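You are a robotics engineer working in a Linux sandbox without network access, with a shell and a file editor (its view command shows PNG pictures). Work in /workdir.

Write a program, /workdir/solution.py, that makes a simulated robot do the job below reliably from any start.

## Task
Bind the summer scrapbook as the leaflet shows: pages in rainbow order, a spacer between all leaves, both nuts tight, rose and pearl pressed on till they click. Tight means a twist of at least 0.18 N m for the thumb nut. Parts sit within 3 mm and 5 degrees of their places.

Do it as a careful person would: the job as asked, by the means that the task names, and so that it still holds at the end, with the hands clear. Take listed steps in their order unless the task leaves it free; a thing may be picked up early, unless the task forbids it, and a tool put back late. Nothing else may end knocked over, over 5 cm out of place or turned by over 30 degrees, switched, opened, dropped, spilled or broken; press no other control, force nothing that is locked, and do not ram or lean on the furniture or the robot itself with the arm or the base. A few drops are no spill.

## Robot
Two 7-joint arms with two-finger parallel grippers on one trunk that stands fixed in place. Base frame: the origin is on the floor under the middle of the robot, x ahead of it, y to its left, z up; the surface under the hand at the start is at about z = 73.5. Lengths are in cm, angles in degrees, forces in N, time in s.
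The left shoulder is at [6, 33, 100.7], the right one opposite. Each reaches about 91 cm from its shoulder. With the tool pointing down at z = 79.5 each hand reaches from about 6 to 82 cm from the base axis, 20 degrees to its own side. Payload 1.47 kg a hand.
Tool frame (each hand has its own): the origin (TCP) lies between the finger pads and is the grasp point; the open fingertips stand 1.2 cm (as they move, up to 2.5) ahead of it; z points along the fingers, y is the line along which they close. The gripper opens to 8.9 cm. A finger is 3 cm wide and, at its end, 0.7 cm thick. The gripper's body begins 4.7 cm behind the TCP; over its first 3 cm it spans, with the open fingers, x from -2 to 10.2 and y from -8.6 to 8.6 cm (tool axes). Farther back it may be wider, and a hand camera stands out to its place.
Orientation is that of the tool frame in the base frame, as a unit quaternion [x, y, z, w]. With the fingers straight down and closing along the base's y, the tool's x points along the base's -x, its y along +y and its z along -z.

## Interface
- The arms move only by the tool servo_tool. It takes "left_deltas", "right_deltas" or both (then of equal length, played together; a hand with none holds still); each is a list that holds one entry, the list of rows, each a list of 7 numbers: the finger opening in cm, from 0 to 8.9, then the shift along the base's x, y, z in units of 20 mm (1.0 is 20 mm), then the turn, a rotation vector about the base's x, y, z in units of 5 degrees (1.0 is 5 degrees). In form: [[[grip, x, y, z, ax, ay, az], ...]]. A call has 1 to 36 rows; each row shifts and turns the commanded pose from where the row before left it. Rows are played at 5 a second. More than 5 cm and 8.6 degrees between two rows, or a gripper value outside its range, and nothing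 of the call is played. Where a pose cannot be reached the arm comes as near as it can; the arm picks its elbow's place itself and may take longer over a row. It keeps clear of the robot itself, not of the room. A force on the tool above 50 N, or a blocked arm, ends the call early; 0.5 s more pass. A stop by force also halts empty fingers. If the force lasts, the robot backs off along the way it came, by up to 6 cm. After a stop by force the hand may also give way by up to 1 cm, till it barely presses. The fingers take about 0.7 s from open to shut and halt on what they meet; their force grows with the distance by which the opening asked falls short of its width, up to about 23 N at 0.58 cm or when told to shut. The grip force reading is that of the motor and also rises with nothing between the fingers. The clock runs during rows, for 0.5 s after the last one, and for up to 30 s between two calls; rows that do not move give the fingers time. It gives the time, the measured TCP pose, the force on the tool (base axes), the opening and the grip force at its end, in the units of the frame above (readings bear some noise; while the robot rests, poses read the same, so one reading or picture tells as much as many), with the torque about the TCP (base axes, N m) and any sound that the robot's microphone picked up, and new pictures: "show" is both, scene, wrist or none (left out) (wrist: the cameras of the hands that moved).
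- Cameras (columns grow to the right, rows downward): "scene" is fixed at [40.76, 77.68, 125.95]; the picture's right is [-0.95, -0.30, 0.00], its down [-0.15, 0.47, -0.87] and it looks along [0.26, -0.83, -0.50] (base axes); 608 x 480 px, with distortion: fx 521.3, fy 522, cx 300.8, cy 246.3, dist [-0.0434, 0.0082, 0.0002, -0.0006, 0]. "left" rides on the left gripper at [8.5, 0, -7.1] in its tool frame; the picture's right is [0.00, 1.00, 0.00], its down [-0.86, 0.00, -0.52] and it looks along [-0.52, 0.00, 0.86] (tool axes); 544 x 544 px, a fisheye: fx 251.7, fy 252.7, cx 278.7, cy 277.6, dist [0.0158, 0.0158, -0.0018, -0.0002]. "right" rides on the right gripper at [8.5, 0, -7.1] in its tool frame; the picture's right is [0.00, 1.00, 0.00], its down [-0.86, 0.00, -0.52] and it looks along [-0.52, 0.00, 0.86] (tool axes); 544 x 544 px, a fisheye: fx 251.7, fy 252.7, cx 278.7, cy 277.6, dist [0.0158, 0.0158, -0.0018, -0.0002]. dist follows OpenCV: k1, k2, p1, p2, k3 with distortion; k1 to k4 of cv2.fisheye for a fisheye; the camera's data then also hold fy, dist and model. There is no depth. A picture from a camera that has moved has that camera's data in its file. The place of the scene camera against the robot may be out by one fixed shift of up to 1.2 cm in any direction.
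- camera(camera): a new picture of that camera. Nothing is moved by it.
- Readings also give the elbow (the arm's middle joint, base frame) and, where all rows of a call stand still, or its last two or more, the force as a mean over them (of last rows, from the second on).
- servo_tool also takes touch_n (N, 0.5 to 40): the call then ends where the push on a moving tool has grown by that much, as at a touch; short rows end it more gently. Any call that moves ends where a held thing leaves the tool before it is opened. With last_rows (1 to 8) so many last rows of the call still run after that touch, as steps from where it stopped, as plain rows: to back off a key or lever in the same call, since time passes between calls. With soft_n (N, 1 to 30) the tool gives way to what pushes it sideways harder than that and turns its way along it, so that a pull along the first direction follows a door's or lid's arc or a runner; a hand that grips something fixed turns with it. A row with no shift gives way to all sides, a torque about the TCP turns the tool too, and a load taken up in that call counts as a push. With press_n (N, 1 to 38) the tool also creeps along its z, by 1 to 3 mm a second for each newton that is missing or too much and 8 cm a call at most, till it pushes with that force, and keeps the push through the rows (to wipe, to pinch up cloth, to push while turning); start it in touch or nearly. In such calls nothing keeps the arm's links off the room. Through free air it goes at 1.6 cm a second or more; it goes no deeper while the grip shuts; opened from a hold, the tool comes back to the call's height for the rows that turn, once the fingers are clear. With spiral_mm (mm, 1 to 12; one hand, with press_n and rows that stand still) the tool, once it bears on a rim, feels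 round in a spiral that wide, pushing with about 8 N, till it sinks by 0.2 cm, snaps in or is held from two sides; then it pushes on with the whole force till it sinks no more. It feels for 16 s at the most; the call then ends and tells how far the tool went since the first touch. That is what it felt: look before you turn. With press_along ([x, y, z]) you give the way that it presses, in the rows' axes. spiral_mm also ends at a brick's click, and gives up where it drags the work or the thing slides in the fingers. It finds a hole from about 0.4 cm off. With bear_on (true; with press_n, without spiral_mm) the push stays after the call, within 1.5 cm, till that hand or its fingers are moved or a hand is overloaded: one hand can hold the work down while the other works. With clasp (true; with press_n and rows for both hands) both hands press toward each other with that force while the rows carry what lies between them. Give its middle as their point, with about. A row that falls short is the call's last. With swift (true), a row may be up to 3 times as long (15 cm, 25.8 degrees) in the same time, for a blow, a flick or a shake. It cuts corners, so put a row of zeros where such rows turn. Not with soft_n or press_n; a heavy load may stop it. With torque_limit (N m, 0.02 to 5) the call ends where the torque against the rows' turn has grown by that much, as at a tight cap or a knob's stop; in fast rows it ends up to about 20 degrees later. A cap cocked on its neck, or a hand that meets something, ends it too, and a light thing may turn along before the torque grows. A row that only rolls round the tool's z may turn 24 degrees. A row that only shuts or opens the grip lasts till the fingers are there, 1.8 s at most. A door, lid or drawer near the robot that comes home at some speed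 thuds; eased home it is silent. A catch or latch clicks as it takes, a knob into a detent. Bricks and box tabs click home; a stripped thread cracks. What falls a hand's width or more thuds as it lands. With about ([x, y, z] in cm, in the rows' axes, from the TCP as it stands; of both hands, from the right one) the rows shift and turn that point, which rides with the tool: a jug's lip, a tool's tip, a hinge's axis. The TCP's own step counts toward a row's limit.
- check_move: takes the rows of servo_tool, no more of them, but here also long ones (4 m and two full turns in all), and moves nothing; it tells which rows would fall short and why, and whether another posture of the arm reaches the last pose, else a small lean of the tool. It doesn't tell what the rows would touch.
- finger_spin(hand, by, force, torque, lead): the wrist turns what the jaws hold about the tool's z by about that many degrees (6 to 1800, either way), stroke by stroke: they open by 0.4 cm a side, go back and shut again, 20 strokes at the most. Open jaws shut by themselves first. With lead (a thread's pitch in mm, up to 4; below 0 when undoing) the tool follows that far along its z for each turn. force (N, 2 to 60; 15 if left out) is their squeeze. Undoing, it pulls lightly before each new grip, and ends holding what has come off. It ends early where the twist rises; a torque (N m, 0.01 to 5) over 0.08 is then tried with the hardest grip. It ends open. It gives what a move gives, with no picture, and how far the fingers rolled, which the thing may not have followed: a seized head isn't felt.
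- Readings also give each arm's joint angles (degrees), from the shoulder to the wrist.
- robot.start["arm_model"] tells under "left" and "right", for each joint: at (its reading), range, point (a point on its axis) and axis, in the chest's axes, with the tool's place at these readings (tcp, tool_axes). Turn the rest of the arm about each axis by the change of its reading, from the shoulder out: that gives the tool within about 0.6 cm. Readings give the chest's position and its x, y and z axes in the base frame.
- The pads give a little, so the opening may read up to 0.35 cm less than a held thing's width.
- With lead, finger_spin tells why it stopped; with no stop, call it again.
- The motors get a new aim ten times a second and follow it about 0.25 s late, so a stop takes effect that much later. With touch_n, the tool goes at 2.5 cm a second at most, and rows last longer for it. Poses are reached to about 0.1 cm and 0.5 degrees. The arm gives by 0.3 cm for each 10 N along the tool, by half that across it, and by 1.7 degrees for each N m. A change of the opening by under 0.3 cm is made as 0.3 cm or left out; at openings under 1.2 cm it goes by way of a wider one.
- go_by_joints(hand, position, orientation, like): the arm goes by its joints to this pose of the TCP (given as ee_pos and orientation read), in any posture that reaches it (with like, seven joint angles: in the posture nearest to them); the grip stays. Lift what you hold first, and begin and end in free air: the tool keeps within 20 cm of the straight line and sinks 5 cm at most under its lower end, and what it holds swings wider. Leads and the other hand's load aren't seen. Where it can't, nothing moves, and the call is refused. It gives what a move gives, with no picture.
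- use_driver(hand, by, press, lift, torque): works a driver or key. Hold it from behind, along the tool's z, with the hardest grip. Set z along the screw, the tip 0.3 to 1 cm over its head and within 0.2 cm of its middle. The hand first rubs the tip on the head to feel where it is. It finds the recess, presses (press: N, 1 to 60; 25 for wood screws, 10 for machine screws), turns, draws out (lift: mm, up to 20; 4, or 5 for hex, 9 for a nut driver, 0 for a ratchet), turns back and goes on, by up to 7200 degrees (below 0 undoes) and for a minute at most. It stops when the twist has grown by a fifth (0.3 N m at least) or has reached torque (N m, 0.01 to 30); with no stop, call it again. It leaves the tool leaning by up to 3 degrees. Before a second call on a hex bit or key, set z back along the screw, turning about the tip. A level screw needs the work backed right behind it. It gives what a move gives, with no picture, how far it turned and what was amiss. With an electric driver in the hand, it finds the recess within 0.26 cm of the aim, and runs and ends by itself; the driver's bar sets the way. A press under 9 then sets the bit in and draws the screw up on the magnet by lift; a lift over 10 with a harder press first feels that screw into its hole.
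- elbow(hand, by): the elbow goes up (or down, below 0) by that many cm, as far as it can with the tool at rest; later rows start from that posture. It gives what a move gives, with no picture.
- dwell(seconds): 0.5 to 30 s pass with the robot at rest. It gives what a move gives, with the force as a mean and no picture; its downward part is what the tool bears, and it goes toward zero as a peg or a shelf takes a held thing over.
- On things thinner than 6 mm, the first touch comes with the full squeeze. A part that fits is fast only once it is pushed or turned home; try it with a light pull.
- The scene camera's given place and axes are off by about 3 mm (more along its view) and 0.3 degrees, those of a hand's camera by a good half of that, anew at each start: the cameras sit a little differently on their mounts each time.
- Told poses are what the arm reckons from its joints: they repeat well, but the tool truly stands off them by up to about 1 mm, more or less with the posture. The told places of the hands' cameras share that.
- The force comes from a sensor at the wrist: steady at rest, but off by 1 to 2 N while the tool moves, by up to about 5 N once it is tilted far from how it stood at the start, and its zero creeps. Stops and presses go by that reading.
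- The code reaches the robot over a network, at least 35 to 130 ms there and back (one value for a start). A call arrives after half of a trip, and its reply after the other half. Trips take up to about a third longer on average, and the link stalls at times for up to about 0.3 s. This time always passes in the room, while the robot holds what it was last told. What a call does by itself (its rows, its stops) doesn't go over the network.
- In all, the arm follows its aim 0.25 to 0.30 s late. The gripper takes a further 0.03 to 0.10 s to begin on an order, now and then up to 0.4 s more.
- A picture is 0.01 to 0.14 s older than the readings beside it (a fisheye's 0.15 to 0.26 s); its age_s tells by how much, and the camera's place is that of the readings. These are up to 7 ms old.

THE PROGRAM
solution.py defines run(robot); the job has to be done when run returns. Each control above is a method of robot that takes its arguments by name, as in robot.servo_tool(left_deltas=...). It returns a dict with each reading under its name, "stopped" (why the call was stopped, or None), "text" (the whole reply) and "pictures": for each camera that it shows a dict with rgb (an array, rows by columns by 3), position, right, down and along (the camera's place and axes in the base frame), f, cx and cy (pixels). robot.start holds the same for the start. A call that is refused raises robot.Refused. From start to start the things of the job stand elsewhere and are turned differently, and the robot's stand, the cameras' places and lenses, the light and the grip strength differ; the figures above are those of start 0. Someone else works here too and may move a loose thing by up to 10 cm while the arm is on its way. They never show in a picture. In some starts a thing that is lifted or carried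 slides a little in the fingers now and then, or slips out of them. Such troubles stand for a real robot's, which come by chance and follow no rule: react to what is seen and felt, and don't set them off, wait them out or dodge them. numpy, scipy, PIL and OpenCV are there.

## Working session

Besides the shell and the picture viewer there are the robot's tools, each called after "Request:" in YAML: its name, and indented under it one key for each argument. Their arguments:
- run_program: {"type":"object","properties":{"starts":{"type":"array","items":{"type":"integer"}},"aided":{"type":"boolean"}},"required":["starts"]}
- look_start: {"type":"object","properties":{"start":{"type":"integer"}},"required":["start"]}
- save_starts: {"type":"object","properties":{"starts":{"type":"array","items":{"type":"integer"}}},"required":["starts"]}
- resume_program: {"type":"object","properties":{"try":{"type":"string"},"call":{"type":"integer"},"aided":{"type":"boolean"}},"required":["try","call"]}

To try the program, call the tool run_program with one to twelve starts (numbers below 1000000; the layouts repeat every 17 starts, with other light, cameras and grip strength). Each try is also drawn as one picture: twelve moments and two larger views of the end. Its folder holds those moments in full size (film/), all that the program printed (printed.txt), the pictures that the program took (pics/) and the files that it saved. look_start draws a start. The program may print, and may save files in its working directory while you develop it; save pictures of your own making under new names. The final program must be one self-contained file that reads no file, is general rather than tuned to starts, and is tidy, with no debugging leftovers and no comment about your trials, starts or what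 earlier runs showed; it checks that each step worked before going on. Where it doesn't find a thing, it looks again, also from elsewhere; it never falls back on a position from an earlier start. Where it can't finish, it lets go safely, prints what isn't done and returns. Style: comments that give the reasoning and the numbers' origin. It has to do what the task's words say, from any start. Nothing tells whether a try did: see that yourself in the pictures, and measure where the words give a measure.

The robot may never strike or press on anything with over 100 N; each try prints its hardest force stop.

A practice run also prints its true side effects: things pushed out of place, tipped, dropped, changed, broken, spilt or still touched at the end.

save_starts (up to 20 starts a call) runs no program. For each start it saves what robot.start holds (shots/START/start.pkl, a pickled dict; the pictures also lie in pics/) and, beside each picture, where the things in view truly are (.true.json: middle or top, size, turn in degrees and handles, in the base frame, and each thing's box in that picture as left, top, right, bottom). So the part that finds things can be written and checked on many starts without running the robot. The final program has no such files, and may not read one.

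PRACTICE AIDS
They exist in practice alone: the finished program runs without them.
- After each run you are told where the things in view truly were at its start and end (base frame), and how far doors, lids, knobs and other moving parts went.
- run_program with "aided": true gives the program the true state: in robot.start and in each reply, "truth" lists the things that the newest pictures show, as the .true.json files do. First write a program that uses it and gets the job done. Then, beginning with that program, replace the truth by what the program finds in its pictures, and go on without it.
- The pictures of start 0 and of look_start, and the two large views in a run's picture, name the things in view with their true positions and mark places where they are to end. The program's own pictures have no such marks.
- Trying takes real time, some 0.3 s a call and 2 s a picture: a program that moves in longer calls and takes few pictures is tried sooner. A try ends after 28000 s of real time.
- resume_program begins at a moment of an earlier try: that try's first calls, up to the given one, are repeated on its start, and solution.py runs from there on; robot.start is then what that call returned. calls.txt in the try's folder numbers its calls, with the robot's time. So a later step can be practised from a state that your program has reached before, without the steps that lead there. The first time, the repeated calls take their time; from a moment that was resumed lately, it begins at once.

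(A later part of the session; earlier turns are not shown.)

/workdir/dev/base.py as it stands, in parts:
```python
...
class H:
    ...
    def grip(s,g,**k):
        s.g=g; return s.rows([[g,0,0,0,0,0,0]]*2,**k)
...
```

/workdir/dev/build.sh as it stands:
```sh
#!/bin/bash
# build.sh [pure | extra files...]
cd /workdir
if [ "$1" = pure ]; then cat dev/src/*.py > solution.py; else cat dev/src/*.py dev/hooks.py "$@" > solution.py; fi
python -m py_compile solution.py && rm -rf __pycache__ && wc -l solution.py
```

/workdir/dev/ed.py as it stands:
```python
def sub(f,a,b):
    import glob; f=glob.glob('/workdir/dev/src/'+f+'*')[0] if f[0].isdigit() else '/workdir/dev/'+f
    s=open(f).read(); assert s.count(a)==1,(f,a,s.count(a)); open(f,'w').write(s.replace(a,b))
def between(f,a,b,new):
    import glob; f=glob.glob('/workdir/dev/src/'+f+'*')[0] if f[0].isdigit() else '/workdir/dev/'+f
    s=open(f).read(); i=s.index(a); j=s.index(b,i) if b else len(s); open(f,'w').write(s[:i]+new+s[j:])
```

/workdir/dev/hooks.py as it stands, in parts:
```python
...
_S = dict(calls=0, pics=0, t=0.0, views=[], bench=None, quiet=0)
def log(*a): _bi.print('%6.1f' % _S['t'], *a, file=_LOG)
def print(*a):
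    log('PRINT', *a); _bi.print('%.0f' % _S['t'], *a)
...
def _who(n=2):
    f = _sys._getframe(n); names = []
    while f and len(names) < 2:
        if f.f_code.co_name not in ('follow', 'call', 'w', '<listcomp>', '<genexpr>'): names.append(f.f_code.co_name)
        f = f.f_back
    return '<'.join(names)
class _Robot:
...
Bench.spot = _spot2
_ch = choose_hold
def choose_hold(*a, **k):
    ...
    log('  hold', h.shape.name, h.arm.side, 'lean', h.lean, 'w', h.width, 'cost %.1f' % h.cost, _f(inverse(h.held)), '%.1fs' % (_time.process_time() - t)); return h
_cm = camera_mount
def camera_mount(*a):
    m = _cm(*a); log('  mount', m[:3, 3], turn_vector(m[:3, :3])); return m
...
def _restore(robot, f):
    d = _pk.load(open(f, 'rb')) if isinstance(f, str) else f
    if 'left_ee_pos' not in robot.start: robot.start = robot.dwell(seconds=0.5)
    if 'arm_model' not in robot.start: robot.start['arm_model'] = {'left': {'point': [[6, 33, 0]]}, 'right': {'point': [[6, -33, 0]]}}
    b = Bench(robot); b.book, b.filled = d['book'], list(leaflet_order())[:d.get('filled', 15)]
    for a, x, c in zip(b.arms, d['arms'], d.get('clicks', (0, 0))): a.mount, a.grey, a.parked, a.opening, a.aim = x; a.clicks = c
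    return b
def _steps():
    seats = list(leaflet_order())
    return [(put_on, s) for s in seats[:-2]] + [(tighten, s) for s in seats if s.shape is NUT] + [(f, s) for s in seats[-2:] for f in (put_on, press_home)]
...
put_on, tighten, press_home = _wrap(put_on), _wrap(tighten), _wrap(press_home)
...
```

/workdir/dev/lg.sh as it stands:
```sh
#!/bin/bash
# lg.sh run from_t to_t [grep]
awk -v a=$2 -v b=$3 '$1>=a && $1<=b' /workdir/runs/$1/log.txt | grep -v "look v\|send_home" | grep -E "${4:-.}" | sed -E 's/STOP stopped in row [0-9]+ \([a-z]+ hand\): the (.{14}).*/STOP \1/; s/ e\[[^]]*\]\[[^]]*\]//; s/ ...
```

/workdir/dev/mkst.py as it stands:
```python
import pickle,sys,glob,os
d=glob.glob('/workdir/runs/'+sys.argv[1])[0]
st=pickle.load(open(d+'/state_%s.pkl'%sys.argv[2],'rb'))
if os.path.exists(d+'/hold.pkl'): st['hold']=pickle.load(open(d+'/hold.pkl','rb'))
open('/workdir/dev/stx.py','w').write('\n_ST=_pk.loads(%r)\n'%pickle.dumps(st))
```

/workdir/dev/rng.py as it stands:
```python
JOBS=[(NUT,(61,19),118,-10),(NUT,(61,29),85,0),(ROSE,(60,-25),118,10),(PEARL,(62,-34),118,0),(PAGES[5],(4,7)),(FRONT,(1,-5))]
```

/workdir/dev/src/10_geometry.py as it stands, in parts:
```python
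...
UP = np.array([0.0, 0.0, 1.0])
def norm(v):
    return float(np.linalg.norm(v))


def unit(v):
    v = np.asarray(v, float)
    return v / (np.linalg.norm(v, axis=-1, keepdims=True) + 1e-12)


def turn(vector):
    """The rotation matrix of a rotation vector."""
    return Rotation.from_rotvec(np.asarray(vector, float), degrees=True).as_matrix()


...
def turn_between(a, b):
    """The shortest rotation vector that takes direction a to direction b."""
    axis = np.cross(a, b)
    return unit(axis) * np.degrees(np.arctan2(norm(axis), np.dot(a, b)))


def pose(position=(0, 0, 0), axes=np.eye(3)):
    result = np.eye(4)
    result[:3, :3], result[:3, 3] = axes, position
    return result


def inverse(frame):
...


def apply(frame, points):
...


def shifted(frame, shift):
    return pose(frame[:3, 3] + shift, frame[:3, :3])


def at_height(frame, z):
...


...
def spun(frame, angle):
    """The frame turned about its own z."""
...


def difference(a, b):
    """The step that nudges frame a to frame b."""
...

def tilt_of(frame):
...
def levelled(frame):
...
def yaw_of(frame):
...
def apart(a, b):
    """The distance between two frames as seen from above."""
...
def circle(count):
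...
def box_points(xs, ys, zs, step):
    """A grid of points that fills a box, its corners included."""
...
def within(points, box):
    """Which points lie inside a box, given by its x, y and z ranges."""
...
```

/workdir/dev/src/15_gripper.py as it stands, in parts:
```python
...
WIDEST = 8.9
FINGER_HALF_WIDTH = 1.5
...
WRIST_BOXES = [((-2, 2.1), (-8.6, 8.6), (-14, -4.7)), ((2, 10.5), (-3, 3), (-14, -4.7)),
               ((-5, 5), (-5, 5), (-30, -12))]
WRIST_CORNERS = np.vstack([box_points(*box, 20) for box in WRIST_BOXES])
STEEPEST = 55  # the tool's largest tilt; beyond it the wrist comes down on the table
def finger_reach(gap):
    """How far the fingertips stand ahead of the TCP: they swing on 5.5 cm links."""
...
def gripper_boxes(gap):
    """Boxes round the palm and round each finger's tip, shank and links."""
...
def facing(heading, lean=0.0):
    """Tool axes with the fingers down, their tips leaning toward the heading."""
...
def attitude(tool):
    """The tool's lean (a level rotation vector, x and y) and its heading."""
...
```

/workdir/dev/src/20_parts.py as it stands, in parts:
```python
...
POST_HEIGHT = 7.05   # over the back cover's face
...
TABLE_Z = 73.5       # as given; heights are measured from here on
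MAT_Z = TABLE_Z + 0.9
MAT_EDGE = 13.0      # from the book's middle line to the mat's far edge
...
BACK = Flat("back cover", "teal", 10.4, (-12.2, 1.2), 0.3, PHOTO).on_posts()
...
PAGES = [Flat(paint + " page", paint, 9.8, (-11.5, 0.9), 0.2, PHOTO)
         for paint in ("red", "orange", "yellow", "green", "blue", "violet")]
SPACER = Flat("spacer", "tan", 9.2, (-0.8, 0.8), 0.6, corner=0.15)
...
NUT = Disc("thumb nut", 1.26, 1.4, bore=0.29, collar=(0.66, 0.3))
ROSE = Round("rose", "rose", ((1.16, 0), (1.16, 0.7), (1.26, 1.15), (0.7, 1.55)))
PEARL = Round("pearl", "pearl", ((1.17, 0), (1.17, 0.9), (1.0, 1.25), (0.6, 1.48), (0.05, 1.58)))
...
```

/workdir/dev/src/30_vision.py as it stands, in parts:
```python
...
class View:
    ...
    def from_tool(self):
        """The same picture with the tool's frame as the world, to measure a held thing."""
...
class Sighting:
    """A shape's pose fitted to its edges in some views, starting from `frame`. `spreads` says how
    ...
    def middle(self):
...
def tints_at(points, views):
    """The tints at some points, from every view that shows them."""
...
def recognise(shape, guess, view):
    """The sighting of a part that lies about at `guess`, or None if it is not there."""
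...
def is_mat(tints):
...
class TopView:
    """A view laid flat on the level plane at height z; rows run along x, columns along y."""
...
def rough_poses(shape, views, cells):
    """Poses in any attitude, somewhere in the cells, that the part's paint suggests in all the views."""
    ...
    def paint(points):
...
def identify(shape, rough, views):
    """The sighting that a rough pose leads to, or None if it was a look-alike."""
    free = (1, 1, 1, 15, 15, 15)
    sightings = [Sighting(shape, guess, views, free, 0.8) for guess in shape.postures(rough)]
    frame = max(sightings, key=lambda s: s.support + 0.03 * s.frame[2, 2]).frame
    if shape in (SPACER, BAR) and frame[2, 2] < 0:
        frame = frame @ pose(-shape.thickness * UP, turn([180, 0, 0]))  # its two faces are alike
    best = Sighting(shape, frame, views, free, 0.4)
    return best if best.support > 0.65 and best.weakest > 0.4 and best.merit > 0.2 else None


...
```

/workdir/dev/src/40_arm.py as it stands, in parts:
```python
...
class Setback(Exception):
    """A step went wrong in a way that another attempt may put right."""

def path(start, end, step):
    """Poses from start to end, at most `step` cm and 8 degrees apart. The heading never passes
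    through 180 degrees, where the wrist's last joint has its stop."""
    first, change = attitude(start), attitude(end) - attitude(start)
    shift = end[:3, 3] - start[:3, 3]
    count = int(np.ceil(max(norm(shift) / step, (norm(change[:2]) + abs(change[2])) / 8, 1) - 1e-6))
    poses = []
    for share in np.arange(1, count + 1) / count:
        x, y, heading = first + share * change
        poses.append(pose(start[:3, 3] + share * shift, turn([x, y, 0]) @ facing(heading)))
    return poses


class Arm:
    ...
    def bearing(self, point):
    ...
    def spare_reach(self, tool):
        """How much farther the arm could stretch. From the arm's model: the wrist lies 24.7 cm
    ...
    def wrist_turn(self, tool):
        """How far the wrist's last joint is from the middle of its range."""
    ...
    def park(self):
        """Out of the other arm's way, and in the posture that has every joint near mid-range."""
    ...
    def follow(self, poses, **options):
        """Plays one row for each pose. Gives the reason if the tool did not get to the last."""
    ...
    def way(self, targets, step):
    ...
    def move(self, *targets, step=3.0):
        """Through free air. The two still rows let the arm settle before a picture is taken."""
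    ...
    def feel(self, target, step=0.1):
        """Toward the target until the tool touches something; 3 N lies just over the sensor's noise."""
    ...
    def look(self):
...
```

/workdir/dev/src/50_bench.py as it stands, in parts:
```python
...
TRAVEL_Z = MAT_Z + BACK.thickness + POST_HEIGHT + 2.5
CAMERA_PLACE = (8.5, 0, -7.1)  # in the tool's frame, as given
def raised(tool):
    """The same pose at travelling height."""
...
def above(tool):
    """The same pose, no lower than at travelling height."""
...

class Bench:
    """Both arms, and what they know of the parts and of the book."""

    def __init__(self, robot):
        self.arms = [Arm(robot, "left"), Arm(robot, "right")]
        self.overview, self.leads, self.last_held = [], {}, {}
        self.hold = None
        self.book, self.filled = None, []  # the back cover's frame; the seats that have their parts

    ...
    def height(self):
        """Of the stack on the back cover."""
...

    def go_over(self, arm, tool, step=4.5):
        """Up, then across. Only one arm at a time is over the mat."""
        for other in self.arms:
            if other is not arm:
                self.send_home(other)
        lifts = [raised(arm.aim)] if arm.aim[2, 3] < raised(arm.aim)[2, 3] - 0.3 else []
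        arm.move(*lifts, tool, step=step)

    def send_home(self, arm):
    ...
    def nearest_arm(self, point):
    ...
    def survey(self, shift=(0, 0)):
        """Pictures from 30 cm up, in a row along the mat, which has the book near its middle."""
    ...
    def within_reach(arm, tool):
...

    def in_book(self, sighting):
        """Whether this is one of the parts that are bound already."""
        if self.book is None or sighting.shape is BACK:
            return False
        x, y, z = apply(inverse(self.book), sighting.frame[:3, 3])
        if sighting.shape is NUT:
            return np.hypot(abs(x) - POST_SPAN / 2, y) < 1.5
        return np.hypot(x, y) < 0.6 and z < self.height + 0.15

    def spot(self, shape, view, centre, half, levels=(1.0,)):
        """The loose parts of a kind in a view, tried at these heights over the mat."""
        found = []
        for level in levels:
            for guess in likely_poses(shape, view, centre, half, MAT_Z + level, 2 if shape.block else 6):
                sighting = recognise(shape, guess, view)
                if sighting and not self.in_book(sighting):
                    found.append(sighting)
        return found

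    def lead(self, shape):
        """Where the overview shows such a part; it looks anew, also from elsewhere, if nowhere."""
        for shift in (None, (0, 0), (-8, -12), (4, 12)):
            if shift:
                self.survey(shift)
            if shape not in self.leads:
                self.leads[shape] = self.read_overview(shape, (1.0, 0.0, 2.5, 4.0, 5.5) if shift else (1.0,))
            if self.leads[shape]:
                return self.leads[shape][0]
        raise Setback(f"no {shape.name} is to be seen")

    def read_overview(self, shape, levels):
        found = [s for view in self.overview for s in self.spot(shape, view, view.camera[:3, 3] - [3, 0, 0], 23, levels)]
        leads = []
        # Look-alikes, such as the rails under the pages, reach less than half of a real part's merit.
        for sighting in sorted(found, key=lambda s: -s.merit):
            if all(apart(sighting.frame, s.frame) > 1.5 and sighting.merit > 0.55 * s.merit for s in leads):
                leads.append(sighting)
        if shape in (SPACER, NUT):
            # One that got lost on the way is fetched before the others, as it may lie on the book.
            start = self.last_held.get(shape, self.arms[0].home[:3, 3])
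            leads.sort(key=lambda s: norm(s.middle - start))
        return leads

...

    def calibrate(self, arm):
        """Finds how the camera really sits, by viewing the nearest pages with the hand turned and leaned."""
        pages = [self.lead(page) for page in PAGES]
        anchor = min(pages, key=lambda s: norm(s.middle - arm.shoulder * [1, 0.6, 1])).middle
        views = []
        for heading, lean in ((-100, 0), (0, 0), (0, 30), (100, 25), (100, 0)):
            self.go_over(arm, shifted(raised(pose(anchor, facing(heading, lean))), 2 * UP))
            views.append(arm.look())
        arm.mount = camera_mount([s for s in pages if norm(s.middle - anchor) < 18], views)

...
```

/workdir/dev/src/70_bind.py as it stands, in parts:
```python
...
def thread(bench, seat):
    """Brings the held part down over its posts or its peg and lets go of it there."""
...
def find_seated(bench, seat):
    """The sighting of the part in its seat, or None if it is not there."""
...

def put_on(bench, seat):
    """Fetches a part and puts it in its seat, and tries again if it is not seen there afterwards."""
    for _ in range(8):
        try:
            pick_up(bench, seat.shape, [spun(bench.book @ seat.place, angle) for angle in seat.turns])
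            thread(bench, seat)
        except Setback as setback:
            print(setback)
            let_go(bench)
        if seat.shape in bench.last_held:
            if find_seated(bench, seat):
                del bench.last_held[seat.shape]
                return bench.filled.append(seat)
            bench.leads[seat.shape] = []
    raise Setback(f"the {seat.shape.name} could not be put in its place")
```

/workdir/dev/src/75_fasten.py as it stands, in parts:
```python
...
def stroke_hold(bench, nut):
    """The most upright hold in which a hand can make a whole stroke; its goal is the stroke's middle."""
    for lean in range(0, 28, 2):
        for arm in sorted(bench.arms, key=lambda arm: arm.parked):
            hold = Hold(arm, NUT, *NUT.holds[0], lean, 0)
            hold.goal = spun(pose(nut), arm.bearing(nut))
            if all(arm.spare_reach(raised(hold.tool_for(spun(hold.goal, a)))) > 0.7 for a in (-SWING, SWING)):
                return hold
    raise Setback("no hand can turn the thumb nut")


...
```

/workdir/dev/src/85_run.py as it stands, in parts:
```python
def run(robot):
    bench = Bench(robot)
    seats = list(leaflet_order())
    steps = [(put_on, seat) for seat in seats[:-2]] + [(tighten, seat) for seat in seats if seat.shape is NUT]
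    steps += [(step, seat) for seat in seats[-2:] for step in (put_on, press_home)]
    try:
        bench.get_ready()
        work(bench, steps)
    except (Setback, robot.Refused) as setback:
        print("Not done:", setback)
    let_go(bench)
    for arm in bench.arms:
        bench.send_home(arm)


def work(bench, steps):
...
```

```bash
cd /workdir/dev && cat > /tmp/e3.py <<'EOF'
import sys; sys.path.insert(0,'/workdir/dev')
from ed import *
sub('30','''    return best if best.support > 0.65 and best.weakest > 0.4 and best.merit > 0.2 else None
''','''    # A free fit to chance edges reaches a support of 0.7; a leaf, though, is told by its paint.
    return best if best.support > (0.6 if shape.block else 0.72) and best.weakest > 0.4 and best.merit > 0.15 else None
''')
sub('50','''        self.overview, self.leads, self.last_held = [], {}, {}
        self.hold = None
''','''        self.overview, self.leads = [], {}  # pictures of the whole mat; the loose parts in them, by kind
        self.traces = collections.defaultdict(list)  # where parts of each kind have gone astray
        self.hold, self.failed = None, []  # the present hold; the tool's poses in picks that failed
''')
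between('50','    def in_book','    def spot','''    def in_book(self, shape, frame):
        """Whether a part at this pose would be one of those that are bound already."""
        if shape not in (SPACER, NUT):
            return False
        x, y, z = apply(inverse(self.book) @ frame, shape.middle)
        if shape is NUT:
            return any(seat.shape is NUT and norm(seat.place[:2, 3] - [x, y]) < 1.5 for seat in self.filled)
        return np.hypot(x, y) < 1.5 and z < self.height + 0.15

''')
sub('50','''                if sighting and not self.in_book(sighting):
                    found''','''                if sighting and not self.in_book(shape, sighting.frame):
                    found''')
between('50','    def lead(self','    def read_overview','''    def all_leads(self, shape):
        """Such parts as the overview shows; when they run out it looks anew, also from elsewhere."""
        for shift in (None, (0, 0), (-8, -12), (4, 12)):
            if shift:
                self.survey(shift)
            if shape not in self.leads:
                self.leads[shape] = self.read_overview(shape, (1.0, 0.0, 2.5, 4.0, 5.5) if shift else (1.0,))
            while self.leads[shape]:
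                yield self.leads[shape].pop(0)

''')
between('50','        if shape in (SPACER, NUT):\n            # One that','    def calibrate','''        # Parts that are alike are taken from left to right, which spares changes of arm.
        return sorted(leads, key=lambda s: -s.middle[1]) if shape in (SPACER, NUT) else leads

    def look_down(self, arm, point, lean=0):
        """A picture from straight over a point, as nearly as the arm's reach allows."""
        axes = facing(np.clip(arm.bearing(point), -30, 30), lean)
        arm.opening = WIDEST
        self.go_over(arm, self.within_reach(arm, raised(pose(point - axes @ CAMERA_PLACE, axes))))
        return arm.look()

    def inspect(self, arm, lead):
        """A close look at a part that lies flat. If somebody has moved it, it lies within 10 cm."""
        for _ in range(3):
            view = self.look_down(arm, lead.middle)
            sighting = recognise(lead.shape, lead.frame, view)
            if sighting and not self.in_book(lead.shape, sighting.frame):
                return sighting
            nearby = self.spot(lead.shape, view, lead.middle, 12, (1.0, 0.0))
            if not nearby:
                break
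            lead = min(nearby, key=lambda s: norm(s.middle - lead.middle))
        return None

    def look_round(self, arm, point):
        """Pictures from over a point and from four sides. The camera looks back toward the
        fingers, so from the near side it has to lean."""
        return [self.look_down(arm, point + np.array([x, y, 0]), lean)
                for x, y, lean in ((2, 0, 0), (10, 0, 0), (2, 10, 0), (-9, 0, 25), (2, -10, 0))]

    def search_near(self, arm, shape, point):
        """A loose part within 13 cm of a point, however it has come to rest, or None."""
        views = self.look_round(arm, point)
        cells = box_points(point[0] + [-13, 13], point[1] + [-13, 13], (TABLE_Z + 0.5, TRAVEL_Z), 0.6)
        level = [s.frame for s in self.spot(shape, views[0], point, 13)]
        # Of several spacers the one nearest to the book comes first, for it may be in the way there.
        first = apply(self.book, BACK.middle) if shape is SPACER else point
        for rough in sorted([*level, *rough_poses(shape, views, cells)], key=lambda frame: apart(frame, pose(first))):
            sighting = None if self.in_book(shape, rough) else identify(shape, rough, views)
            if sighting and not self.in_book(shape, sighting.frame):
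                if norm((sighting.middle - point)[:2]) < 4:
                    return sighting
                return identify(shape, sighting.frame, self.look_round(arm, sighting.middle)) or sighting
        return None

    def searches(self, shape, arm_for_lead):
        """Ever wider searches for a loose part; each gives a sighting or None."""
        traces = self.traces[shape]
        while traces:
            yield self.search_near(self.nearest_arm(traces[-1]), shape, traces[-1])
            traces.pop()
        for lead in self.all_leads(shape):
            arm = arm_for_lead(lead)
            # One picture does not tell whether a round part stands upright, nor how high.
            if isinstance(shape, Flat) and tilt_of(lead.frame) < 10:
                yield self.inspect(arm, lead)
            yield self.search_near(arm, shape, lead.middle)
        for y, x in itertools.product((0, 22, 44, -22, -44), (50, 72)):
            point = np.array([x, apply(self.book, BACK.middle)[1] + y, MAT_Z])
            yield self.search_near(self.nearest_arm(point), shape, point)

''')
between('50','    def calibrate',None,'''    def calibrate(self, arm, pages):
        """Finds how the camera really sits, by viewing the nearest pages with the hand turned and leaned."""
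        anchor = min(pages, key=lambda s: norm(s.middle - arm.shoulder * [1, 0.6, 1])).middle
        views = []
        for heading, lean in ((-100, 0), (0, 0), (0, 30), (100, 25), (100, 0)):
            self.go_over(arm, shifted(raised(pose(anchor, facing(heading, lean))), 2 * UP))
            views.append(arm.look())
        arm.mount = camera_mount([s for s in pages if norm(s.middle - anchor) < 18], views)

    def get_ready(self):
        for arm in self.arms:
            arm.park()
        self.survey()
        pages = [lead for page in PAGES for lead in self.read_overview(page, (1.0,))[:1]]
        pages = pages or [first_found(self.all_leads(PAGES[0]), PAGES[0])]
        for arm in self.arms[::-1]:
            self.calibrate(arm, pages)
        backs = (self.inspect(self.nearest_arm(lead.middle), lead) for lead in self.all_leads(BACK))
        self.book = levelled(first_found(backs, BACK).frame)
''')
sub('50','class Bench:','''def first_found(sightings, shape):
    for sighting in sightings:
        if sighting:
            return sighting
    raise Missing(f"no loose {shape.name} is to be seen")


class Bench:''')
sub('40','''def path(start''','''class Missing(Exception):
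    """A part is nowhere on the bench, so the book cannot be finished."""


def path(start''')
EOF
python /tmp/e3.py && cat > src/60_hold.py <<'EOF'
# ---------------------------------------------------------------------------
# Choosing a hold: which arm takes a part, and how.
# ---------------------------------------------------------------------------

PLAY = 1.1     # the jaws open this much wider than a part; the strips lie only 2 cm apart
SQUEEZE = 0.8  # and are asked to shut this far past its width, which gives their full force
CRAMPED = 30   # the cost of one of the hand's boxes, which are drawn generously, touching the book


def awkwardness(bench, arm, tool, gap):
    """What a pose of the tool costs, counted like degrees of lean; infinite where it cannot be had."""
    tilt = 180 - tilt_of(tool)
    # Loose parts stand up to 2 cm over the mat.
    if tilt > STEEPEST or apply(tool, WRIST_CORNERS)[:, 2].min() < MAT_Z + 2:
        return np.inf
    spare = min(arm.spare_reach(tool), arm.spare_reach(raised(tool)))
    if spare < 0.35 or arm.wrist_turn(tool) > 150 or abs(yaw_of(tool)) > 168:
        return np.inf
    # Near full stretch the arm grows clumsy.
    cost = 4 * max(0.0, 1.2 - spare) + arm.wrist_turn(tool) / 60 + max(0.0, tilt - 35) / 2
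    in_book = inverse(bench.book) @ tool
    book = apply(inverse(in_book), book_points(bench.height))
    cost += CRAMPED * sum(within(book, box).any() for box in gripper_boxes(gap)[1:] + WRIST_BOXES)
    # The leaflet stands 2 cm or more behind the mat, within 35 cm of the spine, and leans back by 30 degrees.
    x, y, z = apply(in_book, WRIST_CORNERS).T
    return cost + 8 * np.max(x - MAT_EDGE - 2 - 0.5 * z, where=abs(y) < 35, initial=0)


@functools.lru_cache
def book_points(height):
    """Points on the uppermost leaf and along the posts."""
    return np.vstack([box_points(BACK.xs, BACK.ys, (height - 0.6,) * 2, 1.0)]
                     + [box_points((x, x), (0, 0), (0, POST_HEIGHT), 0.7) for x in (-3.3, -2.7, 2.7, 3.3)])


def mat_share(points, views):
    mat = is_mat(tints_at(points, views))
    return mat.mean() if len(mat) else 0.0


def clutter(sighting, tool, width):
    """How much of the ground under the fingers is higher than the part's own: the mat beside a
    part on the table, anything else beside a part on the mat."""
    if sighting.bottom > MAT_Z + 0.3:
        return 0.0
    tip = finger_reach(width)
    soles = np.vstack([box_points((-1.7, 1.7), (side * (width / 2 + 0.4), side * (width / 2 + 1.5)), (tip, tip), 0.4)
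                       for side in (-1, 1)])
    share = mat_share(apply(tool, soles) * [1, 1, 0] + MAT_Z * UP, sighting.views[:1])
    return 3 * share if sighting.bottom < MAT_Z - 0.45 else 1 - share


class Hold:
    """A way to hold a part: `held` is the part's pose in the tool's frame. `way` is one of the
    part's holds, or one given in the frame `base` that rides with the part. The tool may lean,
    and slide along the pads. `goal` is where this hold can put the part."""

    def __init__(self, arm, shape, way, lean, slide=0.0, base=np.eye(4)):
        spot, heading, self.width = way
        self.arm, self.shape, self.spot = arm, shape, apply(base, spot)
        self.goal, self.rest, self.measured, self.cramped = None, None, False, False
        axes, sine = facing(heading, lean), np.sin(np.radians(lean))
        tips = spot + slide * unit(axes[:, 0] * [1, 1, 0]) + UP * FINGER_HALF_WIDTH * abs(sine)
        self.held = inverse(base @ pose(tips - finger_reach(self.width) * axes[:, 2], axes))
        heights = apply(inverse(base), shape.cloud)[:, 2] - spot[2]
        # In the part's frame, the shift that takes the fingertips clear of it.
        self.back_off = (heights.max() + 0.8) * base[:3, 2]
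        # The fingers may stop this far short, and still reach under the middle of a round part.
        self.slack = max(0.4, heights.mean() - 0.2) if isinstance(shape, Round) else 0.4
        # A leaning pad grips best near its lower corner. Held along its length, a leaf's block
        # best resists a push at the holes.
        self.cost = abs(lean) + 5 * abs(slide) - 12 * slide * sine + (8 if shape.block and heading % 180 else 0)

    @property
    def firm(self):
        """Whether the part keeps the jaws apart; the pads give by 0.35 cm at most."""
        return abs(self.arm.gap - self.width) < 0.45

    @property
    def rise(self):
        """How far the part is over its goal."""
        return (self.arm.tool @ self.held)[2, 3] - self.goal[2, 3]

    def tool_for(self, frame):
        return frame @ inverse(self.held)

    def tool_over(self, rise):
        return self.tool_for(shifted(self.goal, rise * UP))


def cheapest(bench, sighting, holds, goals):
    """The hold that best takes the part to one of the goals, given as (cost, pose); or None."""
    best, least = None, np.inf
    for hold in sorted(holds, key=lambda h: h.cost):
        if hold.cost >= least:
            break
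        tool, gap = hold.tool_for(sighting.frame), hold.width + PLAY
        at_source = awkwardness(bench, hold.arm, tool, gap)
        if hold.cost + at_source >= least:
            continue
        at_source += 40 * clutter(sighting, tool, hold.width)
        at_source += 2 * CRAMPED * sum(norm(difference(tool, t) / [2, 2, 2, 30, 30, 30]) < 1 for t in bench.failed)
        hold.cost, hold.cramped = hold.cost + at_source, at_source >= CRAMPED
        for cost, goal in goals:
            if hold.cost + cost < least:
                cost += hold.cost + awkwardness(bench, hold.arm, hold.tool_for(goal), gap)
                if cost < least:
                    best, least, hold.goal = hold, cost, goal
    return best


def direct_hold(bench, sighting, seat):
    """A hold for the whole way to the seat. The tool leans only where the arm is too short otherwise."""
    shape = sighting.shape
    choices = itertools.product(bench.arms, shape.holds, range(-27, 28, 3), (0, -0.7, 0.7) if shape.yaws[1:] else (0,))
    holds = [Hold(arm, shape, *choice) for arm, *choice in choices]
    return cheapest(bench, sighting, holds, [(0, spun(bench.book @ seat.place, angle)) for angle in seat.turns])


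def tumbled_ways(sighting):
    """Holds on a part as it happens to lie, and the frame on the part that they are given in. The
    jaws close level and across its axis, up to 1 cm under its middle. A leaf has only its block."""
    shape, frame = sighting.shape, sighting.frame
    if shape.block:
        return shape.holds, np.eye(4)
    axis = frame[:3, 2 if isinstance(shape, Round) else 0]
    base = inverse(frame) @ pose(sighting.middle, turn(UP * np.degrees(np.arctan2(axis[1], axis[0]))))
    low, high = np.sort(apply(inverse(base), shape.cloud), axis=0)[[0, -1]]
    spot = (0, (low[1] + high[1]) / 2, max(low[2] + 0.2 * isinstance(shape, Round), -1.0))
    headings = range(0, 360, 15 if isinstance(shape, Round) and abs(axis[2]) > 0.97 else 180)
    return [(spot, heading, high[1] - low[1]) for heading in headings], base


def free_spot(bench, sighting):
    """A bare place on the mat with room for the hand: clear of the book, and on the near side."""
    tops = [TopView(view, sighting.middle, 25, MAT_Z, cell=0.25) for view in sighting.views]
    mat, shown = (sum(masks) for masks in zip(*[(is_mat(top.tints) & top.shown, top.shown) for top in tops]))
    bare = cv2.medianBlur((mat > 0.5 * shown).astype(np.uint8), 3)
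    room = cv2.distanceTransform(np.pad(bare, 1), cv2.DIST_L2, 3)[1:-1, 1:-1] * 0.25
    points = tops[0].points
    to_book, to_part = (np.linalg.norm(points - p, axis=-1) for p in (apply(bench.book, BACK.middle), sighting.middle))
    score = (np.minimum(room, sighting.shape.radius + 2) + 0.3 * np.minimum(to_book, 17 + sighting.shape.radius)
             - 0.02 * to_part - 0.05 * abs(points[..., 0] - 60) - 10 * (room < 1))
    return points.reshape(-1, 3)[score.argmax()]


def righting_hold(bench, sighting):
    """A hold that brings a part to a free spot, and as near to upright as the hand can turn it.
    From 40 degrees it falls the rest of the way; one that lay upside down needs a second go."""
    shape, frame, spot = sighting.shape, sighting.frame, free_spot(bench, sighting)
    ways, base = tumbled_ways(sighting)
    choices = itertools.product(bench.arms, ways, range(-42, 43, 6), (0, -0.9, 0.9))
    holds = [Hold(arm, shape, *choice, base) for arm, *choice in choices]
    righting, goals = turn_between(frame[:3, 2], UP), []
    for share, yaw in itertools.product(np.linspace(1, 0, int(norm(righting) / 4) + 1), range(-180, 180, 45)):
        axes = turn(yaw * UP) @ turn(share * righting) @ frame[:3, :3]
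        goal = pose(spot, axes) @ pose(-shape.middle)
        goal = shifted(goal, UP * (MAT_Z - apply(goal, shape.cloud)[:, 2].min()))
        goals.append((0.3 * tilt_of(goal) + 5 * max(0.0, tilt_of(goal) - 40) + abs(yaw) / 90, goal))
    return cheapest(bench, sighting, holds, goals)


EOF
cat > src/65_pick.py <<'EOF'
# ---------------------------------------------------------------------------
# Picking up and putting down.
# ---------------------------------------------------------------------------

def at_rest(sighting):
    """The part's pose, rid of what is likelier an error of the fit; None if it has to be laid anew."""
    shape, frame = sighting.shape, sighting.frame
    if isinstance(shape, Flat):
        return levelled(frame) if tilt_of(frame) < 3 else frame
    # With bare mat all round, a round part has nothing to lean on.
    bare = mat_share(circle(24) * (shape.radius + 0.6) + sighting.middle, sighting.views[:1]) > 0.8
    if tilt_of(frame) > (35 if bare else 8) or abs(sighting.middle[2] - shape.middle[2] - MAT_Z) > 0.3:
        return None
    return Sighting(shape, at_height(pose(sighting.middle), MAT_Z), sighting.views, (1, 1) + (0.001,) * 4, 0.3).frame


def fetch(bench, seat):
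    """Finds a loose part for this seat and takes it. Gives False if the part lay so that it had
    to be laid anew first: tipped over, cramped, or out of reach of the hand that can seat it."""
    def arm_for_lead(lead):
        hold = direct_hold(bench, lead, seat)
        return hold.arm if hold else bench.nearest_arm(lead.middle)

    sighting = first_found(bench.searches(seat.shape, arm_for_lead), seat.shape)
    frame, hold = at_rest(sighting), None
    if frame is not None:
        sighting.frame = frame
        hold = direct_hold(bench, sighting, seat)
    if hold is None or hold.cramped:
        other = righting_hold(bench, sighting)
        if other and not (hold and other.cramped):
            other.rest = other.goal
            pick_up(bench, sighting, other)
            let_go(bench)
            return False
    if hold is None:
        raise Setback(f"the {seat.shape.name} lies out of reach")
    ordinary = tilt_of(frame) < 3 and sighting.bottom < MAT_Z + 2
    hold.rest = frame if ordinary else shifted(levelled(frame), free_spot(bench, sighting) - sighting.middle)
    pick_up(bench, sighting, hold)
    return True


def last_look(bench, sighting, arm):
    """The part's pose as seen from just over it, for somebody may have moved it meanwhile."""
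    shape, view = sighting.shape, arm.look()
    checks = (Sighting(shape, sighting.frame, [view], shape.spreads, reach) for reach in (0.25, 0.6))
    if any(check.support > 0.55 and norm(check.middle - sighting.middle) < 0.8 for check in checks):
        if isinstance(shape, Flat):
            return at_rest(Sighting(shape, sighting.frame, [*sighting.views, view], shape.spreads, 0.4))
    elif norm(bench.doubted - sighting.middle) > 0.5:
        # If it is then found at the same place again, it only shows badly from here.
        bench.doubted = sighting.middle
        raise Setback(f"the {shape.name} has moved")
    return sighting.frame


def pick_up(bench, sighting, hold):
    """Takes the part and lifts it to travelling height."""
    shape, arm, tool = hold.shape, hold.arm, hold.tool_for(sighting.frame)
    back_off = sighting.frame[:3, :3] @ hold.back_off
    leads = bench.leads.setdefault(shape, [])
    leads.insert(0, sighting)
    arm.opening = min(hold.width + PLAY, WIDEST)
    with bench.trying(tool):
        bench.go_over(arm, above(shifted(tool, back_off)))
        if arm.feel(shifted(tool, back_off), step=0.5):
            raise Setback(f"something is in the way over the {shape.name}")
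    source = last_look(bench, sighting, arm)
    tool = hold.tool_for(source)
    with bench.trying(tool):
        arm.follow(arm.way([shifted(tool, back_off), tool], 0.15), touch_n=3)
        if (arm.tool - tool)[:3, 3] @ unit(back_off) > hold.slack:
            raise Setback(f"the fingers do not get down beside the {shape.name}")
        bench.hold = hold
        arm.grip(hold.width - SQUEEZE)
        if not hold.firm:
            raise Setback(f"the fingers missed the {shape.name}")
    leads.remove(sighting)
    hold.held = inverse(arm.tool) @ source
    hold.held[1, 3] -= apply(hold.held, hold.spot)[1]  # the jaws have centred it
    # A part that leans is levelled only once it is clear of everything.
    top = raised(hold.tool_for(levelled(source)) if tilt_of(source) < 20 else arm.aim)
    arm.move(shifted(arm.aim, 0.5 * UP), shifted(arm.aim, 2 * UP), top)


def remeasure(hold, view):
    """Follows a part that has slid between the pads. They keep it square to their closing line."""
    if not hold.firm:
        raise Setback(f"the {hold.shape.name} slipped out of the fingers")
    if hold.shape in (ROSE, PEARL):
        return  # half hidden, their soft outlines tell less than the pick did
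    # Mostly it has not moved; a wider search has to fit clearly better to be believed.
    refine = 0.25 if isinstance(hold.shape, Flat) and not hold.measured else 0.002
    best = None
    for spread, swing, reach in ((refine, 0.2, 0.25), (0.3, 1, 0.3), (0.6, 5, 0.6), (1.2, 15, 1.2)):
        spreads = (spread, min(spread, 0.2), spread, min(spread, 0.3), swing, min(spread, 0.3))
        sighting = Sighting(hold.shape, hold.held, [view.from_tool()], spreads, reach)
        if best is None or sighting.support > best.support + 0.1:
            best = sighting
    if best.support < 0.5:
        raise Setback(f"the {hold.shape.name} does not show in the fingers")
    hold.held, hold.measured = best.frame, True


def release(bench):
    """Opens only a little, for the parts on the cover stand close together."""
    hold, bench.hold = bench.hold, None
    bench.traces[hold.shape].append(apply(hold.arm.tool @ hold.held, hold.shape.middle))
    hold.arm.grip(hold.width + 0.6)
    hold.arm.move(shifted(hold.arm.aim, UP), above(shifted(hold.arm.aim, UP)))


def let_go(bench):
    """Takes what the hand still carries to its resting place, lowers it until it touches, and lets go."""
    hold = bench.hold
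    if hold is None:
        return
    if hold.firm and hold.rest is not None:
        arm, tool = hold.arm, hold.tool_for(hold.rest)
        # Should the hand not get there, the part is put down where it is.
        with contextlib.suppress(Setback):
            bench.go_over(arm, pose(above(arm.aim)[:3, 3], tool[:3, :3]))
            arm.move(raised(tool))
        with contextlib.suppress(Setback):
            if hold.firm and not arm.feel(at_height(arm.aim, tool[2, 3] + 2), step=0.4):
                arm.feel(at_height(arm.aim, tool[2, 3] - 2))
    release(bench)


EOF
cat > /tmp/e4.py <<'EOF'
import sys; sys.path.insert(0,'/workdir/dev')
from ed import *
sub('60','(0, -0.7, 0.7) if shape.yaws[1:] else (0,))','slides)')
sub('60','''    shape = sighting.shape
    choices =''','''    shape = sighting.shape
    slides = (0, -0.7, 0.7) if isinstance(shape, Flat) else (0,)
    choices =''')
sub('50','''    def go_over(self''','''    @contextlib.contextmanager
    def trying(self, tool):
        """Notes a pose of the tool that leads to a setback, so that the next attempt takes another."""
        self.failed.append(tool)
        yield
        self.failed.pop()

    def go_over(self''')
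sub('50','''        self.book, self.filled = None''','''        self.doubted = np.zeros(3)  # where a part last failed to show from close by
        self.book, self.filled = None''')
between('70','def put_on',None,'''def put_on(bench, seat):
    """Fetches a part and puts it in its seat, and tries again if it is not seen there afterwards."""
    for _ in range(12):
        carried = False
        try:
            carried = fetch(bench, seat)
            if carried:
                thread(bench, seat)
        except Setback as setback:
            print(setback)
            let_go(bench)
        if carried and find_seated(bench, seat):
            bench.traces[seat.shape].pop()
            bench.failed.clear()
            return bench.filled.append(seat)
    raise Setback(f"the {seat.shape.name} could not be put in its place")


''')
sub('75','Hold(arm, NUT, *NUT.holds[0], lean, 0)','Hold(arm, NUT, NUT.holds[0], lean)')
sub('85','except (Setback, robot.Refused)','except (Setback, Missing)')
between('hooks.py','_ch = choose_hold','_cm = camera_mount','''_ch = cheapest
def cheapest(bench, sg, *a, **k):
    t = _time.process_time(); h = _ch(bench, sg, *a, **k)
    if h is None: log('  hold NONE', _who()); return h
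    a, b = h.tool_for(sg.frame), h.tool_for(h.goal)
    log('  hold', _who(), h.shape.name, h.arm.side, 'w %.2f' % h.width, 'cost %.1f+%.1f' % (h.cost, awkwardness(bench, h.arm, b, h.width + PLAY)), 'CRAMPED' * bool(h.cramped), 'from', a[:3, 3], np.round(attitude(a)), 'to', b[:3, 3], np.round(attitude(b)), 'tilt %.0f>%.0f' % (tilt_of(sg.frame), tilt_of(h.goal)), '%.1fs' % (_time.process_time() - t)); return h
_id = identify
def identify(shape, rough, views):
    _S['quiet'] += 1; t = _time.process_time(); r = _id(shape, rough, views); _S['quiet'] -= 1
    log('  identify', shape.name, [v.n for v in views], np.round(apply(rough, shape.middle), 1), r and 'FOUND %s t%.0f s%.2f w%.2f m%.2f' % (r.middle, tilt_of(r.frame), r.support, r.weakest, r.merit), '%.1fs' % (_time.process_time() - t)); return r
''')
EOF
python /tmp/e4.py && grep -h STATE ../runs/025_start44/log.txt | tail -2; grep -h STATE ../runs/025_start45/log.txt | tail -1; grep -h STATE ../runs/025_start48/log.txt | tail -1; grep -h STATE ../runs/025_start39/log.txt | tail -1; python mkst.py 025_start44 16 && echo "FIRST,LAST=16,17" > rng.py && ./build.sh dev/stx.py dev/rng.py dev/x7.py
```

```text
 691.2 STATE 15 call 384
 767.7 STATE 16 call 432
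 576.0 STATE 9 call 297
1289.7 STATE 19 call 666
1285.1 STATE 21 call 653
1691 solution.py
```

Request:
resume_program:
  try: "025_start44"
  call: 432

```text
start 44: the program ran to its end; ended at 898 s after 77 calls; force stops 0; side effects: none; picture: runs/030_start44/film.png
truly, at the start (base frame, cm): spacer strip middle [72.5, 29.1, 75.5], turned -90.0 degrees; scrapbook page middle [58.5, 23.6, 75.7], turned -90.0 degrees; spacer strip middle [72.5, 25.5, 75.5], turned -90.0 degrees; scrapbook page middle [58.5, -25.4, 75.7], turned -90.0 degrees; spacer strip middle [72.5, 21.9, 75.5], turned -90.0 degrees; scrapbook page middle [58.5, 7.6, 75.7], turned -90.0 degrees; spacer strip middle [72.5, 18.3, 75.5], turned -90.0 degrees; scrapbook page middle [58.5, -41.4, 75.7], turned -90.0 degrees; spacer strip middle [72.5, -38.9, 75.5], turned -90.0 degrees; scrapbook page middle [58.0, -8.9, 75.7], turned -90.0 degrees; spacer strip middle [72.5, -42.5, 75.5], turned -90.0 degrees; scrapbook page middle [71.3, 7.6, 75.7], turned -90.0 degrees; spacer strip middle [72.5, -46.1, 75.5], turned -90.0 degrees; scrapbook front cover middle [71.3, -25.0, 75.9], turned -90.0 degrees; binding bar middle [72.5, -35.3, 75.4], turned -90.0 degrees; thumb nut middle [83.4, 20.9, 75.1], turned 59.0 degrees
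truly, at the end (base frame, cm): scrapbook page middle [71.3, -9.0, 75.8], turned -90.0 degrees; scrapbook page middle [71.3, -9.0, 76.6], turned -90.0 degrees; scrapbook page middle [71.3, -9.0, 77.4], turned -90.0 degrees; scrapbook page middle [71.3, -9.0, 78.2], turned -90.0 degrees; scrapbook page middle [71.3, -9.0, 78.9], turned -90.0 degrees; scrapbook page middle [71.3, -9.0, 79.7], turned -90.0 degrees; scrapbook front cover middle [71.3, -8.5, 80.8], turned -90.0 degrees; binding bar middle [71.3, -3.1, 80.7], turned -90.0 degrees; thumb nut middle [68.2, -3.0, 82.2], turned -35.0 degrees; thumb nut middle [74.2, -3.0, 82.2], turned -105.0 degrees; rose stud middle [83.0, -22.6, 75.1], turned 118.0 degrees; pearl stud middle [82.6, -30.2, 75.1], turned 126.0 degrees; blue shorts middle [69.7, 53.4, 76.7], its own corners (two of the hem, then the upper outer ends) [[65.2, 54.8, 73.6], [66.5, 42.1, 73.6], [77.4, 41.7, 74.1], [79.8, 54.7, 73.8]], the middle of its top edge [72.3, 45.7, 73.6], 19% lying open
```

```bash
cd /workdir/dev && W=200 ./lg.sh '030_*' 0 9999 "hold|identify|PRINT|RELEASE|TOUCH|WORKED|pick_up|let_go|release" | grep -v " fit" | head -40
```

```text
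 780.8 hold direct_hold<arm_for_lead thumb nut left w 2.52 cost 3.1+0.7 from [67.55 6.86 82.14] [-2. -3. -30.] to [68.27 -2.97 84.39] [-1. -3. -30.] tilt 0>0 0.0s
 795.6 identify thumb nut [4, 5, 6, 7, 8] [67.9 2.1 74.5] FOUND [67.71 2.23 75.73] t91 s0.77 w0.77 m0.30 1.3s
 806.8 identify thumb nut [9, 10, 11, 12, 13] [67.7 2.2 75.7] FOUND [67.69 2.22 75.71] t93 s0.89 w0.88 m0.33 1.3s
 806.8 hold righting_hold<fetch thumb nut left w 2.51 cost 32.5+9.1 CRAMPED from [67.69 2.22 77.2 ] [0. 0. 35.] to [61.52 8.18 76.42] [-10. -52. -10.] tilt 93>41 0.0s
 819.2 #36 L command<pick_up [67.71 2.24 77.72] rv[0. -0.] yaw 34.6 F [-0.4, 0.7, 1.0] Tz 0.01 gap 3.6 0.0 STOP force on the t
 837.5 RELEASE thumb nut [0.01 0.02 0.29 -0.03 0.24 -0.06] [0.2 0.7 1. ]
 850.5 identify thumb nut [15, 16, 17, 18, 19] [62.1 8.1 74.9] FOUND [62.15 8.09 75.13] t0 s1.00 w1.00 m0.85 1.3s
 850.5 hold direct_hold<fetch thumb nut right w 2.52 cost 0.1+0.1 from [62.14 8.1 77.14] [-0. -0. 30.] to [68.38 -3.03 84.31] [0. -0. 30.] tilt 0>0 0.0s
 869.5 #60 R command<pick_up [62.11 8.11 77.15] rv[0.1 -0.2] yaw 30.0 F [0.5, 0.7, 0.2] Tz 0.0 gap 3.6 0.1 
 881.0 TOUCH thumb nut [-0.02 0.04 0.29 0.15 0.06 -0.01] [-0.9 0.2 0.3]
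 888.3 WORKED thumb nut [-0.25 -0.02 -0.18 0.13 -0.3 -0.48] [1.1 1.1 0.8]
 889.1 RELEASE thumb nut [-0.25 -0.02 -0.18 0.13 -0.3 -0.48] [1.2 1.2 0.5]
```

```bash
cd /workdir/dev && cat > x7.py <<'EOF'

def run(robot):
    robot=_Robot(robot); bench=_restore(robot,_ST); _S['step']=FIRST-1
    for a in bench.arms: a.aim=a.tool; a.parked=apart(a.tool,a.home)<2; a.opening=min(a.gap,WIDEST)
    for sh,p in globals().get('TRACE',[]): bench.traces[sh].append(np.array(p,float))
    try: work(bench,_steps()[FIRST:LAST])
    except (Setback,Missing) as e: print('NOT DONE',e)
    for a in bench.arms: bench.send_home(a)
EOF
W=110 ./lg.sh '025_start45' 640 650 "#" | head -5; python mkst.py 025_start45 9 && echo "FIRST,LAST=9,10; TRACE=[(PAGES[4],(58,-12,84))]" > rng.py && ./build.sh dev/stx.py dev/rng.py dev/x7.py
```

```text
 640.7 #339 R move<thread [66.26 -15. 83.24] rv[-0.3 0. ] yaw -0.3 F [0.1, 0.3, -0.4] Tz 0.01 gap 7.0 20.6 
 642.6 #340 R move<go_over [58.03 -11.95 86.71] rv[-0.5 -0.3] yaw -0.5 F [0.1, 0.1, 0.0] Tz 0.02 gap 6.29 0.1 
 643.8 #341 R grip<release [58.03 -11.97 86.69] rv[-0.5 -0.3] yaw -0.3 F [0.0, 0.0, 0.1] Tz 0.01 gap 7.56 0.1 
 645.2 #342 R move<release [58.07 -11.95 87.69] rv[-0.5 -0.3] yaw -0.3 F [-0.1, 0.2, -0.2] Tz 0.01 gap 7.56 0.
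 646.8 #343 R move<go_over [58.17 -16.05 86.74] rv[-0. 0.1] yaw 18.1 F [0.0, 0.2, -0.1] Tz 0.01 gap 8.88 0.1 
1694 solution.py
```

Request:
resume_program:
  try: "025_start45"
  call: 342

```text
start 45: the program ran to its end; ended at 691 s after 30 calls; force stops 0; side effects: none; picture: runs/031_start45/film.png
truly, at the start (base frame, cm): spacer strip middle [67.5, 24.1, 75.5], turned -90.0 degrees; scrapbook page middle [53.5, 18.6, 75.7], turned -90.0 degrees; spacer strip middle [67.5, 20.5, 75.5], turned -90.0 degrees; scrapbook page middle [53.5, -30.4, 75.7], turned -90.0 degrees; spacer strip middle [67.5, 16.9, 75.5], turned -90.0 degrees; scrapbook page middle [53.5, 2.6, 75.7], turned -90.0 degrees; spacer strip middle [67.5, 13.3, 75.5], turned -90.0 degrees; scrapbook page middle [53.5, -46.4, 75.7], turned -90.0 degrees; spacer strip middle [67.5, -43.9, 75.5], turned -90.0 degrees; scrapbook page middle [53.0, -13.9, 75.7], turned -90.0 degrees; spacer strip middle [67.5, -47.5, 75.5], turned -90.0 degrees; scrapbook page middle [66.3, 2.6, 75.7], turned -90.0 degrees; spacer strip middle [67.5, -51.1, 75.5], turned -90.0 degrees; scrapbook front cover middle [66.3, -30.0, 75.9], turned -90.0 degrees; binding bar middle [67.5, -40.3, 75.4], turned -90.0 degrees; thumb nut middle [76.5, 16.5, 75.1], turned -90.0 degrees
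truly, at the end (base frame, cm): spacer strip middle [66.2, -8.1, 75.1], turned -90.0 degrees; scrapbook page middle [66.3, -14.0, 75.8], turned -90.0 degrees; spacer strip middle [66.2, -8.1, 75.9], turned -90.0 degrees; scrapbook page middle [66.3, -14.0, 76.6], turned -90.0 degrees; spacer strip middle [66.3, -8.1, 76.7], turned -90.0 degrees; scrapbook page middle [66.3, -14.0, 77.4], turned -90.0 degrees; spacer strip middle [66.2, -8.1, 77.5], turned -90.0 degrees; scrapbook page middle [66.3, -14.0, 78.2], turned -90.0 degrees; spacer strip middle [66.3, -8.1, 78.3], turned -90.0 degrees; scrapbook page middle [66.3, -13.9, 79.0], turned -90.0 degrees; spacer strip middle [67.5, -47.5, 75.5], turned -90.0 degrees; scrapbook page middle [66.3, 2.6, 75.7], turned -90.0 degrees; spacer strip middle [67.5, -51.1, 75.5], turned -90.0 degrees; scrapbook front cover middle [66.3, -30.0, 75.9], turned -90.0 degrees; binding bar middle [67.5, -40.3, 75.4], turned -90.0 degrees; thumb nut middle [76.5, 16.5, 75.1], turned -90.0 degrees
```

```bash
cd /workdir/dev && W=200 ./lg.sh '031_*' 0 9999 "hold|identify|PRINT|RELEASE|TOUCH|WORKED|pick_up|remeasure" | head -20 | cut -c1-190 | grep -v "remeasure.*sup 0.[0-4]" | awk '!/remeasure/ || !(n++%4)'; echo; W=150 ./lg.sh '025_start45' 590 641 "TOUCH|PRINT|posts" | head -8
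```

```text
 654.0 identify blue page [0, 1, 2, 3, 4] [60.7 -11. 79.3] FOUND [60.53 -10.92 78.75] t59 s0.80 w0.76 m0.43 0.4s
 654.0 hold direct_hold<fetch blue page right w 7.00 cost 55.1+0.3 CRAMPED from [58.69 -12.32 79.97] [-6. -53. -6.] to [66.41 -14.97 80.92] [0. 6. -0.] tilt 59>0 0.0s
 654.0 hold righting_hold<fetch blue page left w 7.00 cost 55.2+0.3 CRAMPED from [58.69 -12.32 79.97] [-6. -53. -6.] to [58.29 8.97 76.66] [1. 6. -6.] tilt 59>0 0.0s
 661.9 fit0 blue page last_look<pick_up [5] [61.05 -5.63 78.77] rv[-6.3 -58.3] yaw -6.9 d [-0.07 0.02 0.01] [0.3 0.6 -0. ] sup 0.95 weak 0.80 vis 0.81 paint 0.63 0.02
 661.9 fit1 blue page last_look<pick_up [0, 1, 2, 3, 4, 5] [61.12 -5.65 78.76] rv[-6.5 -58.9] yaw -6.6 d [-0. 0. -0.] [-0. -0. -0.] sup 0.78 weak 0.76 vis 0.92 paint 0.65 0.11
 664.7 #14 R command<pick_up [58.73 -12.28 79.94] rv[-5.7 -52.8] yaw -6.6 F [0.3, 0.7, -0.2] Tz -0.08 gap 8.08 0.0 
 670.5 fit2 blue page remeasure<sight_goal [6] [-0.03 -6.87 2. ] rv[-0.1 6. ] yaw -0.1 d [-0.04 0.03 -0.05] [0. -0.1 -0.1] sup 0.91 weak 0.85 vis 0.64 paint 0.76 0.01
 672.7 fit7 blue page remeasure<thread [7] [-0.03 -6.87 2. ] rv[-0.1 6.2] yaw -0.1 d [0. -0. 0.] [0. 0.2 -0. ] sup 0.78 weak 0.70 vis 0.64 paint 0.74 0.01
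 682.2 RELEASE blue page [-0.03 -0.01 -0.02 0.13 -0.15 0.32] [-0.3 -0.2 2.5]

 593.8 fit134 posts sight_goal<thread [74] [66.32 -8.11 74.87] rv[0. 0.] yaw -0.2 d [0.09 -0.04 0. ] [0. 0. -0.1] sup 0.87 weak 0.80 vis 1.00 
 599.5 TOUCH blue page [0.01 0.07 3.3 0.37 -0.02 -0.09] 0.15
 606.1 TOUCH blue page [-0.01 -0.02 2.19 -0.21 0.09 -0.1 ] 0.075
 609.8 TOUCH blue page [0.02 -0.03 2.35 0.02 -0.13 0.59] 0.075
 613.6 TOUCH blue page [0.04 -0.05 2.43 0.14 0.21 0.13] 0.075
 617.7 TOUCH blue page [-0.07 -0.04 2.5 0.02 -0.14 0.25] 0.075
 622.2 TOUCH blue page [0.03 -0.03 2.53 0.37 -0.25 -0.67] 0.075
 626.5 TOUCH blue page [-0.07 -0.05 2.37 0.02 -0.25 -0.32] 0.075
```

```bash
cd /workdir/dev && python mkst.py 025_start48 19 && echo "FIRST,LAST=19,99" > rng.py && ./build.sh dev/stx.py dev/rng.py dev/x7.py
```

```text
1694 solution.py
```

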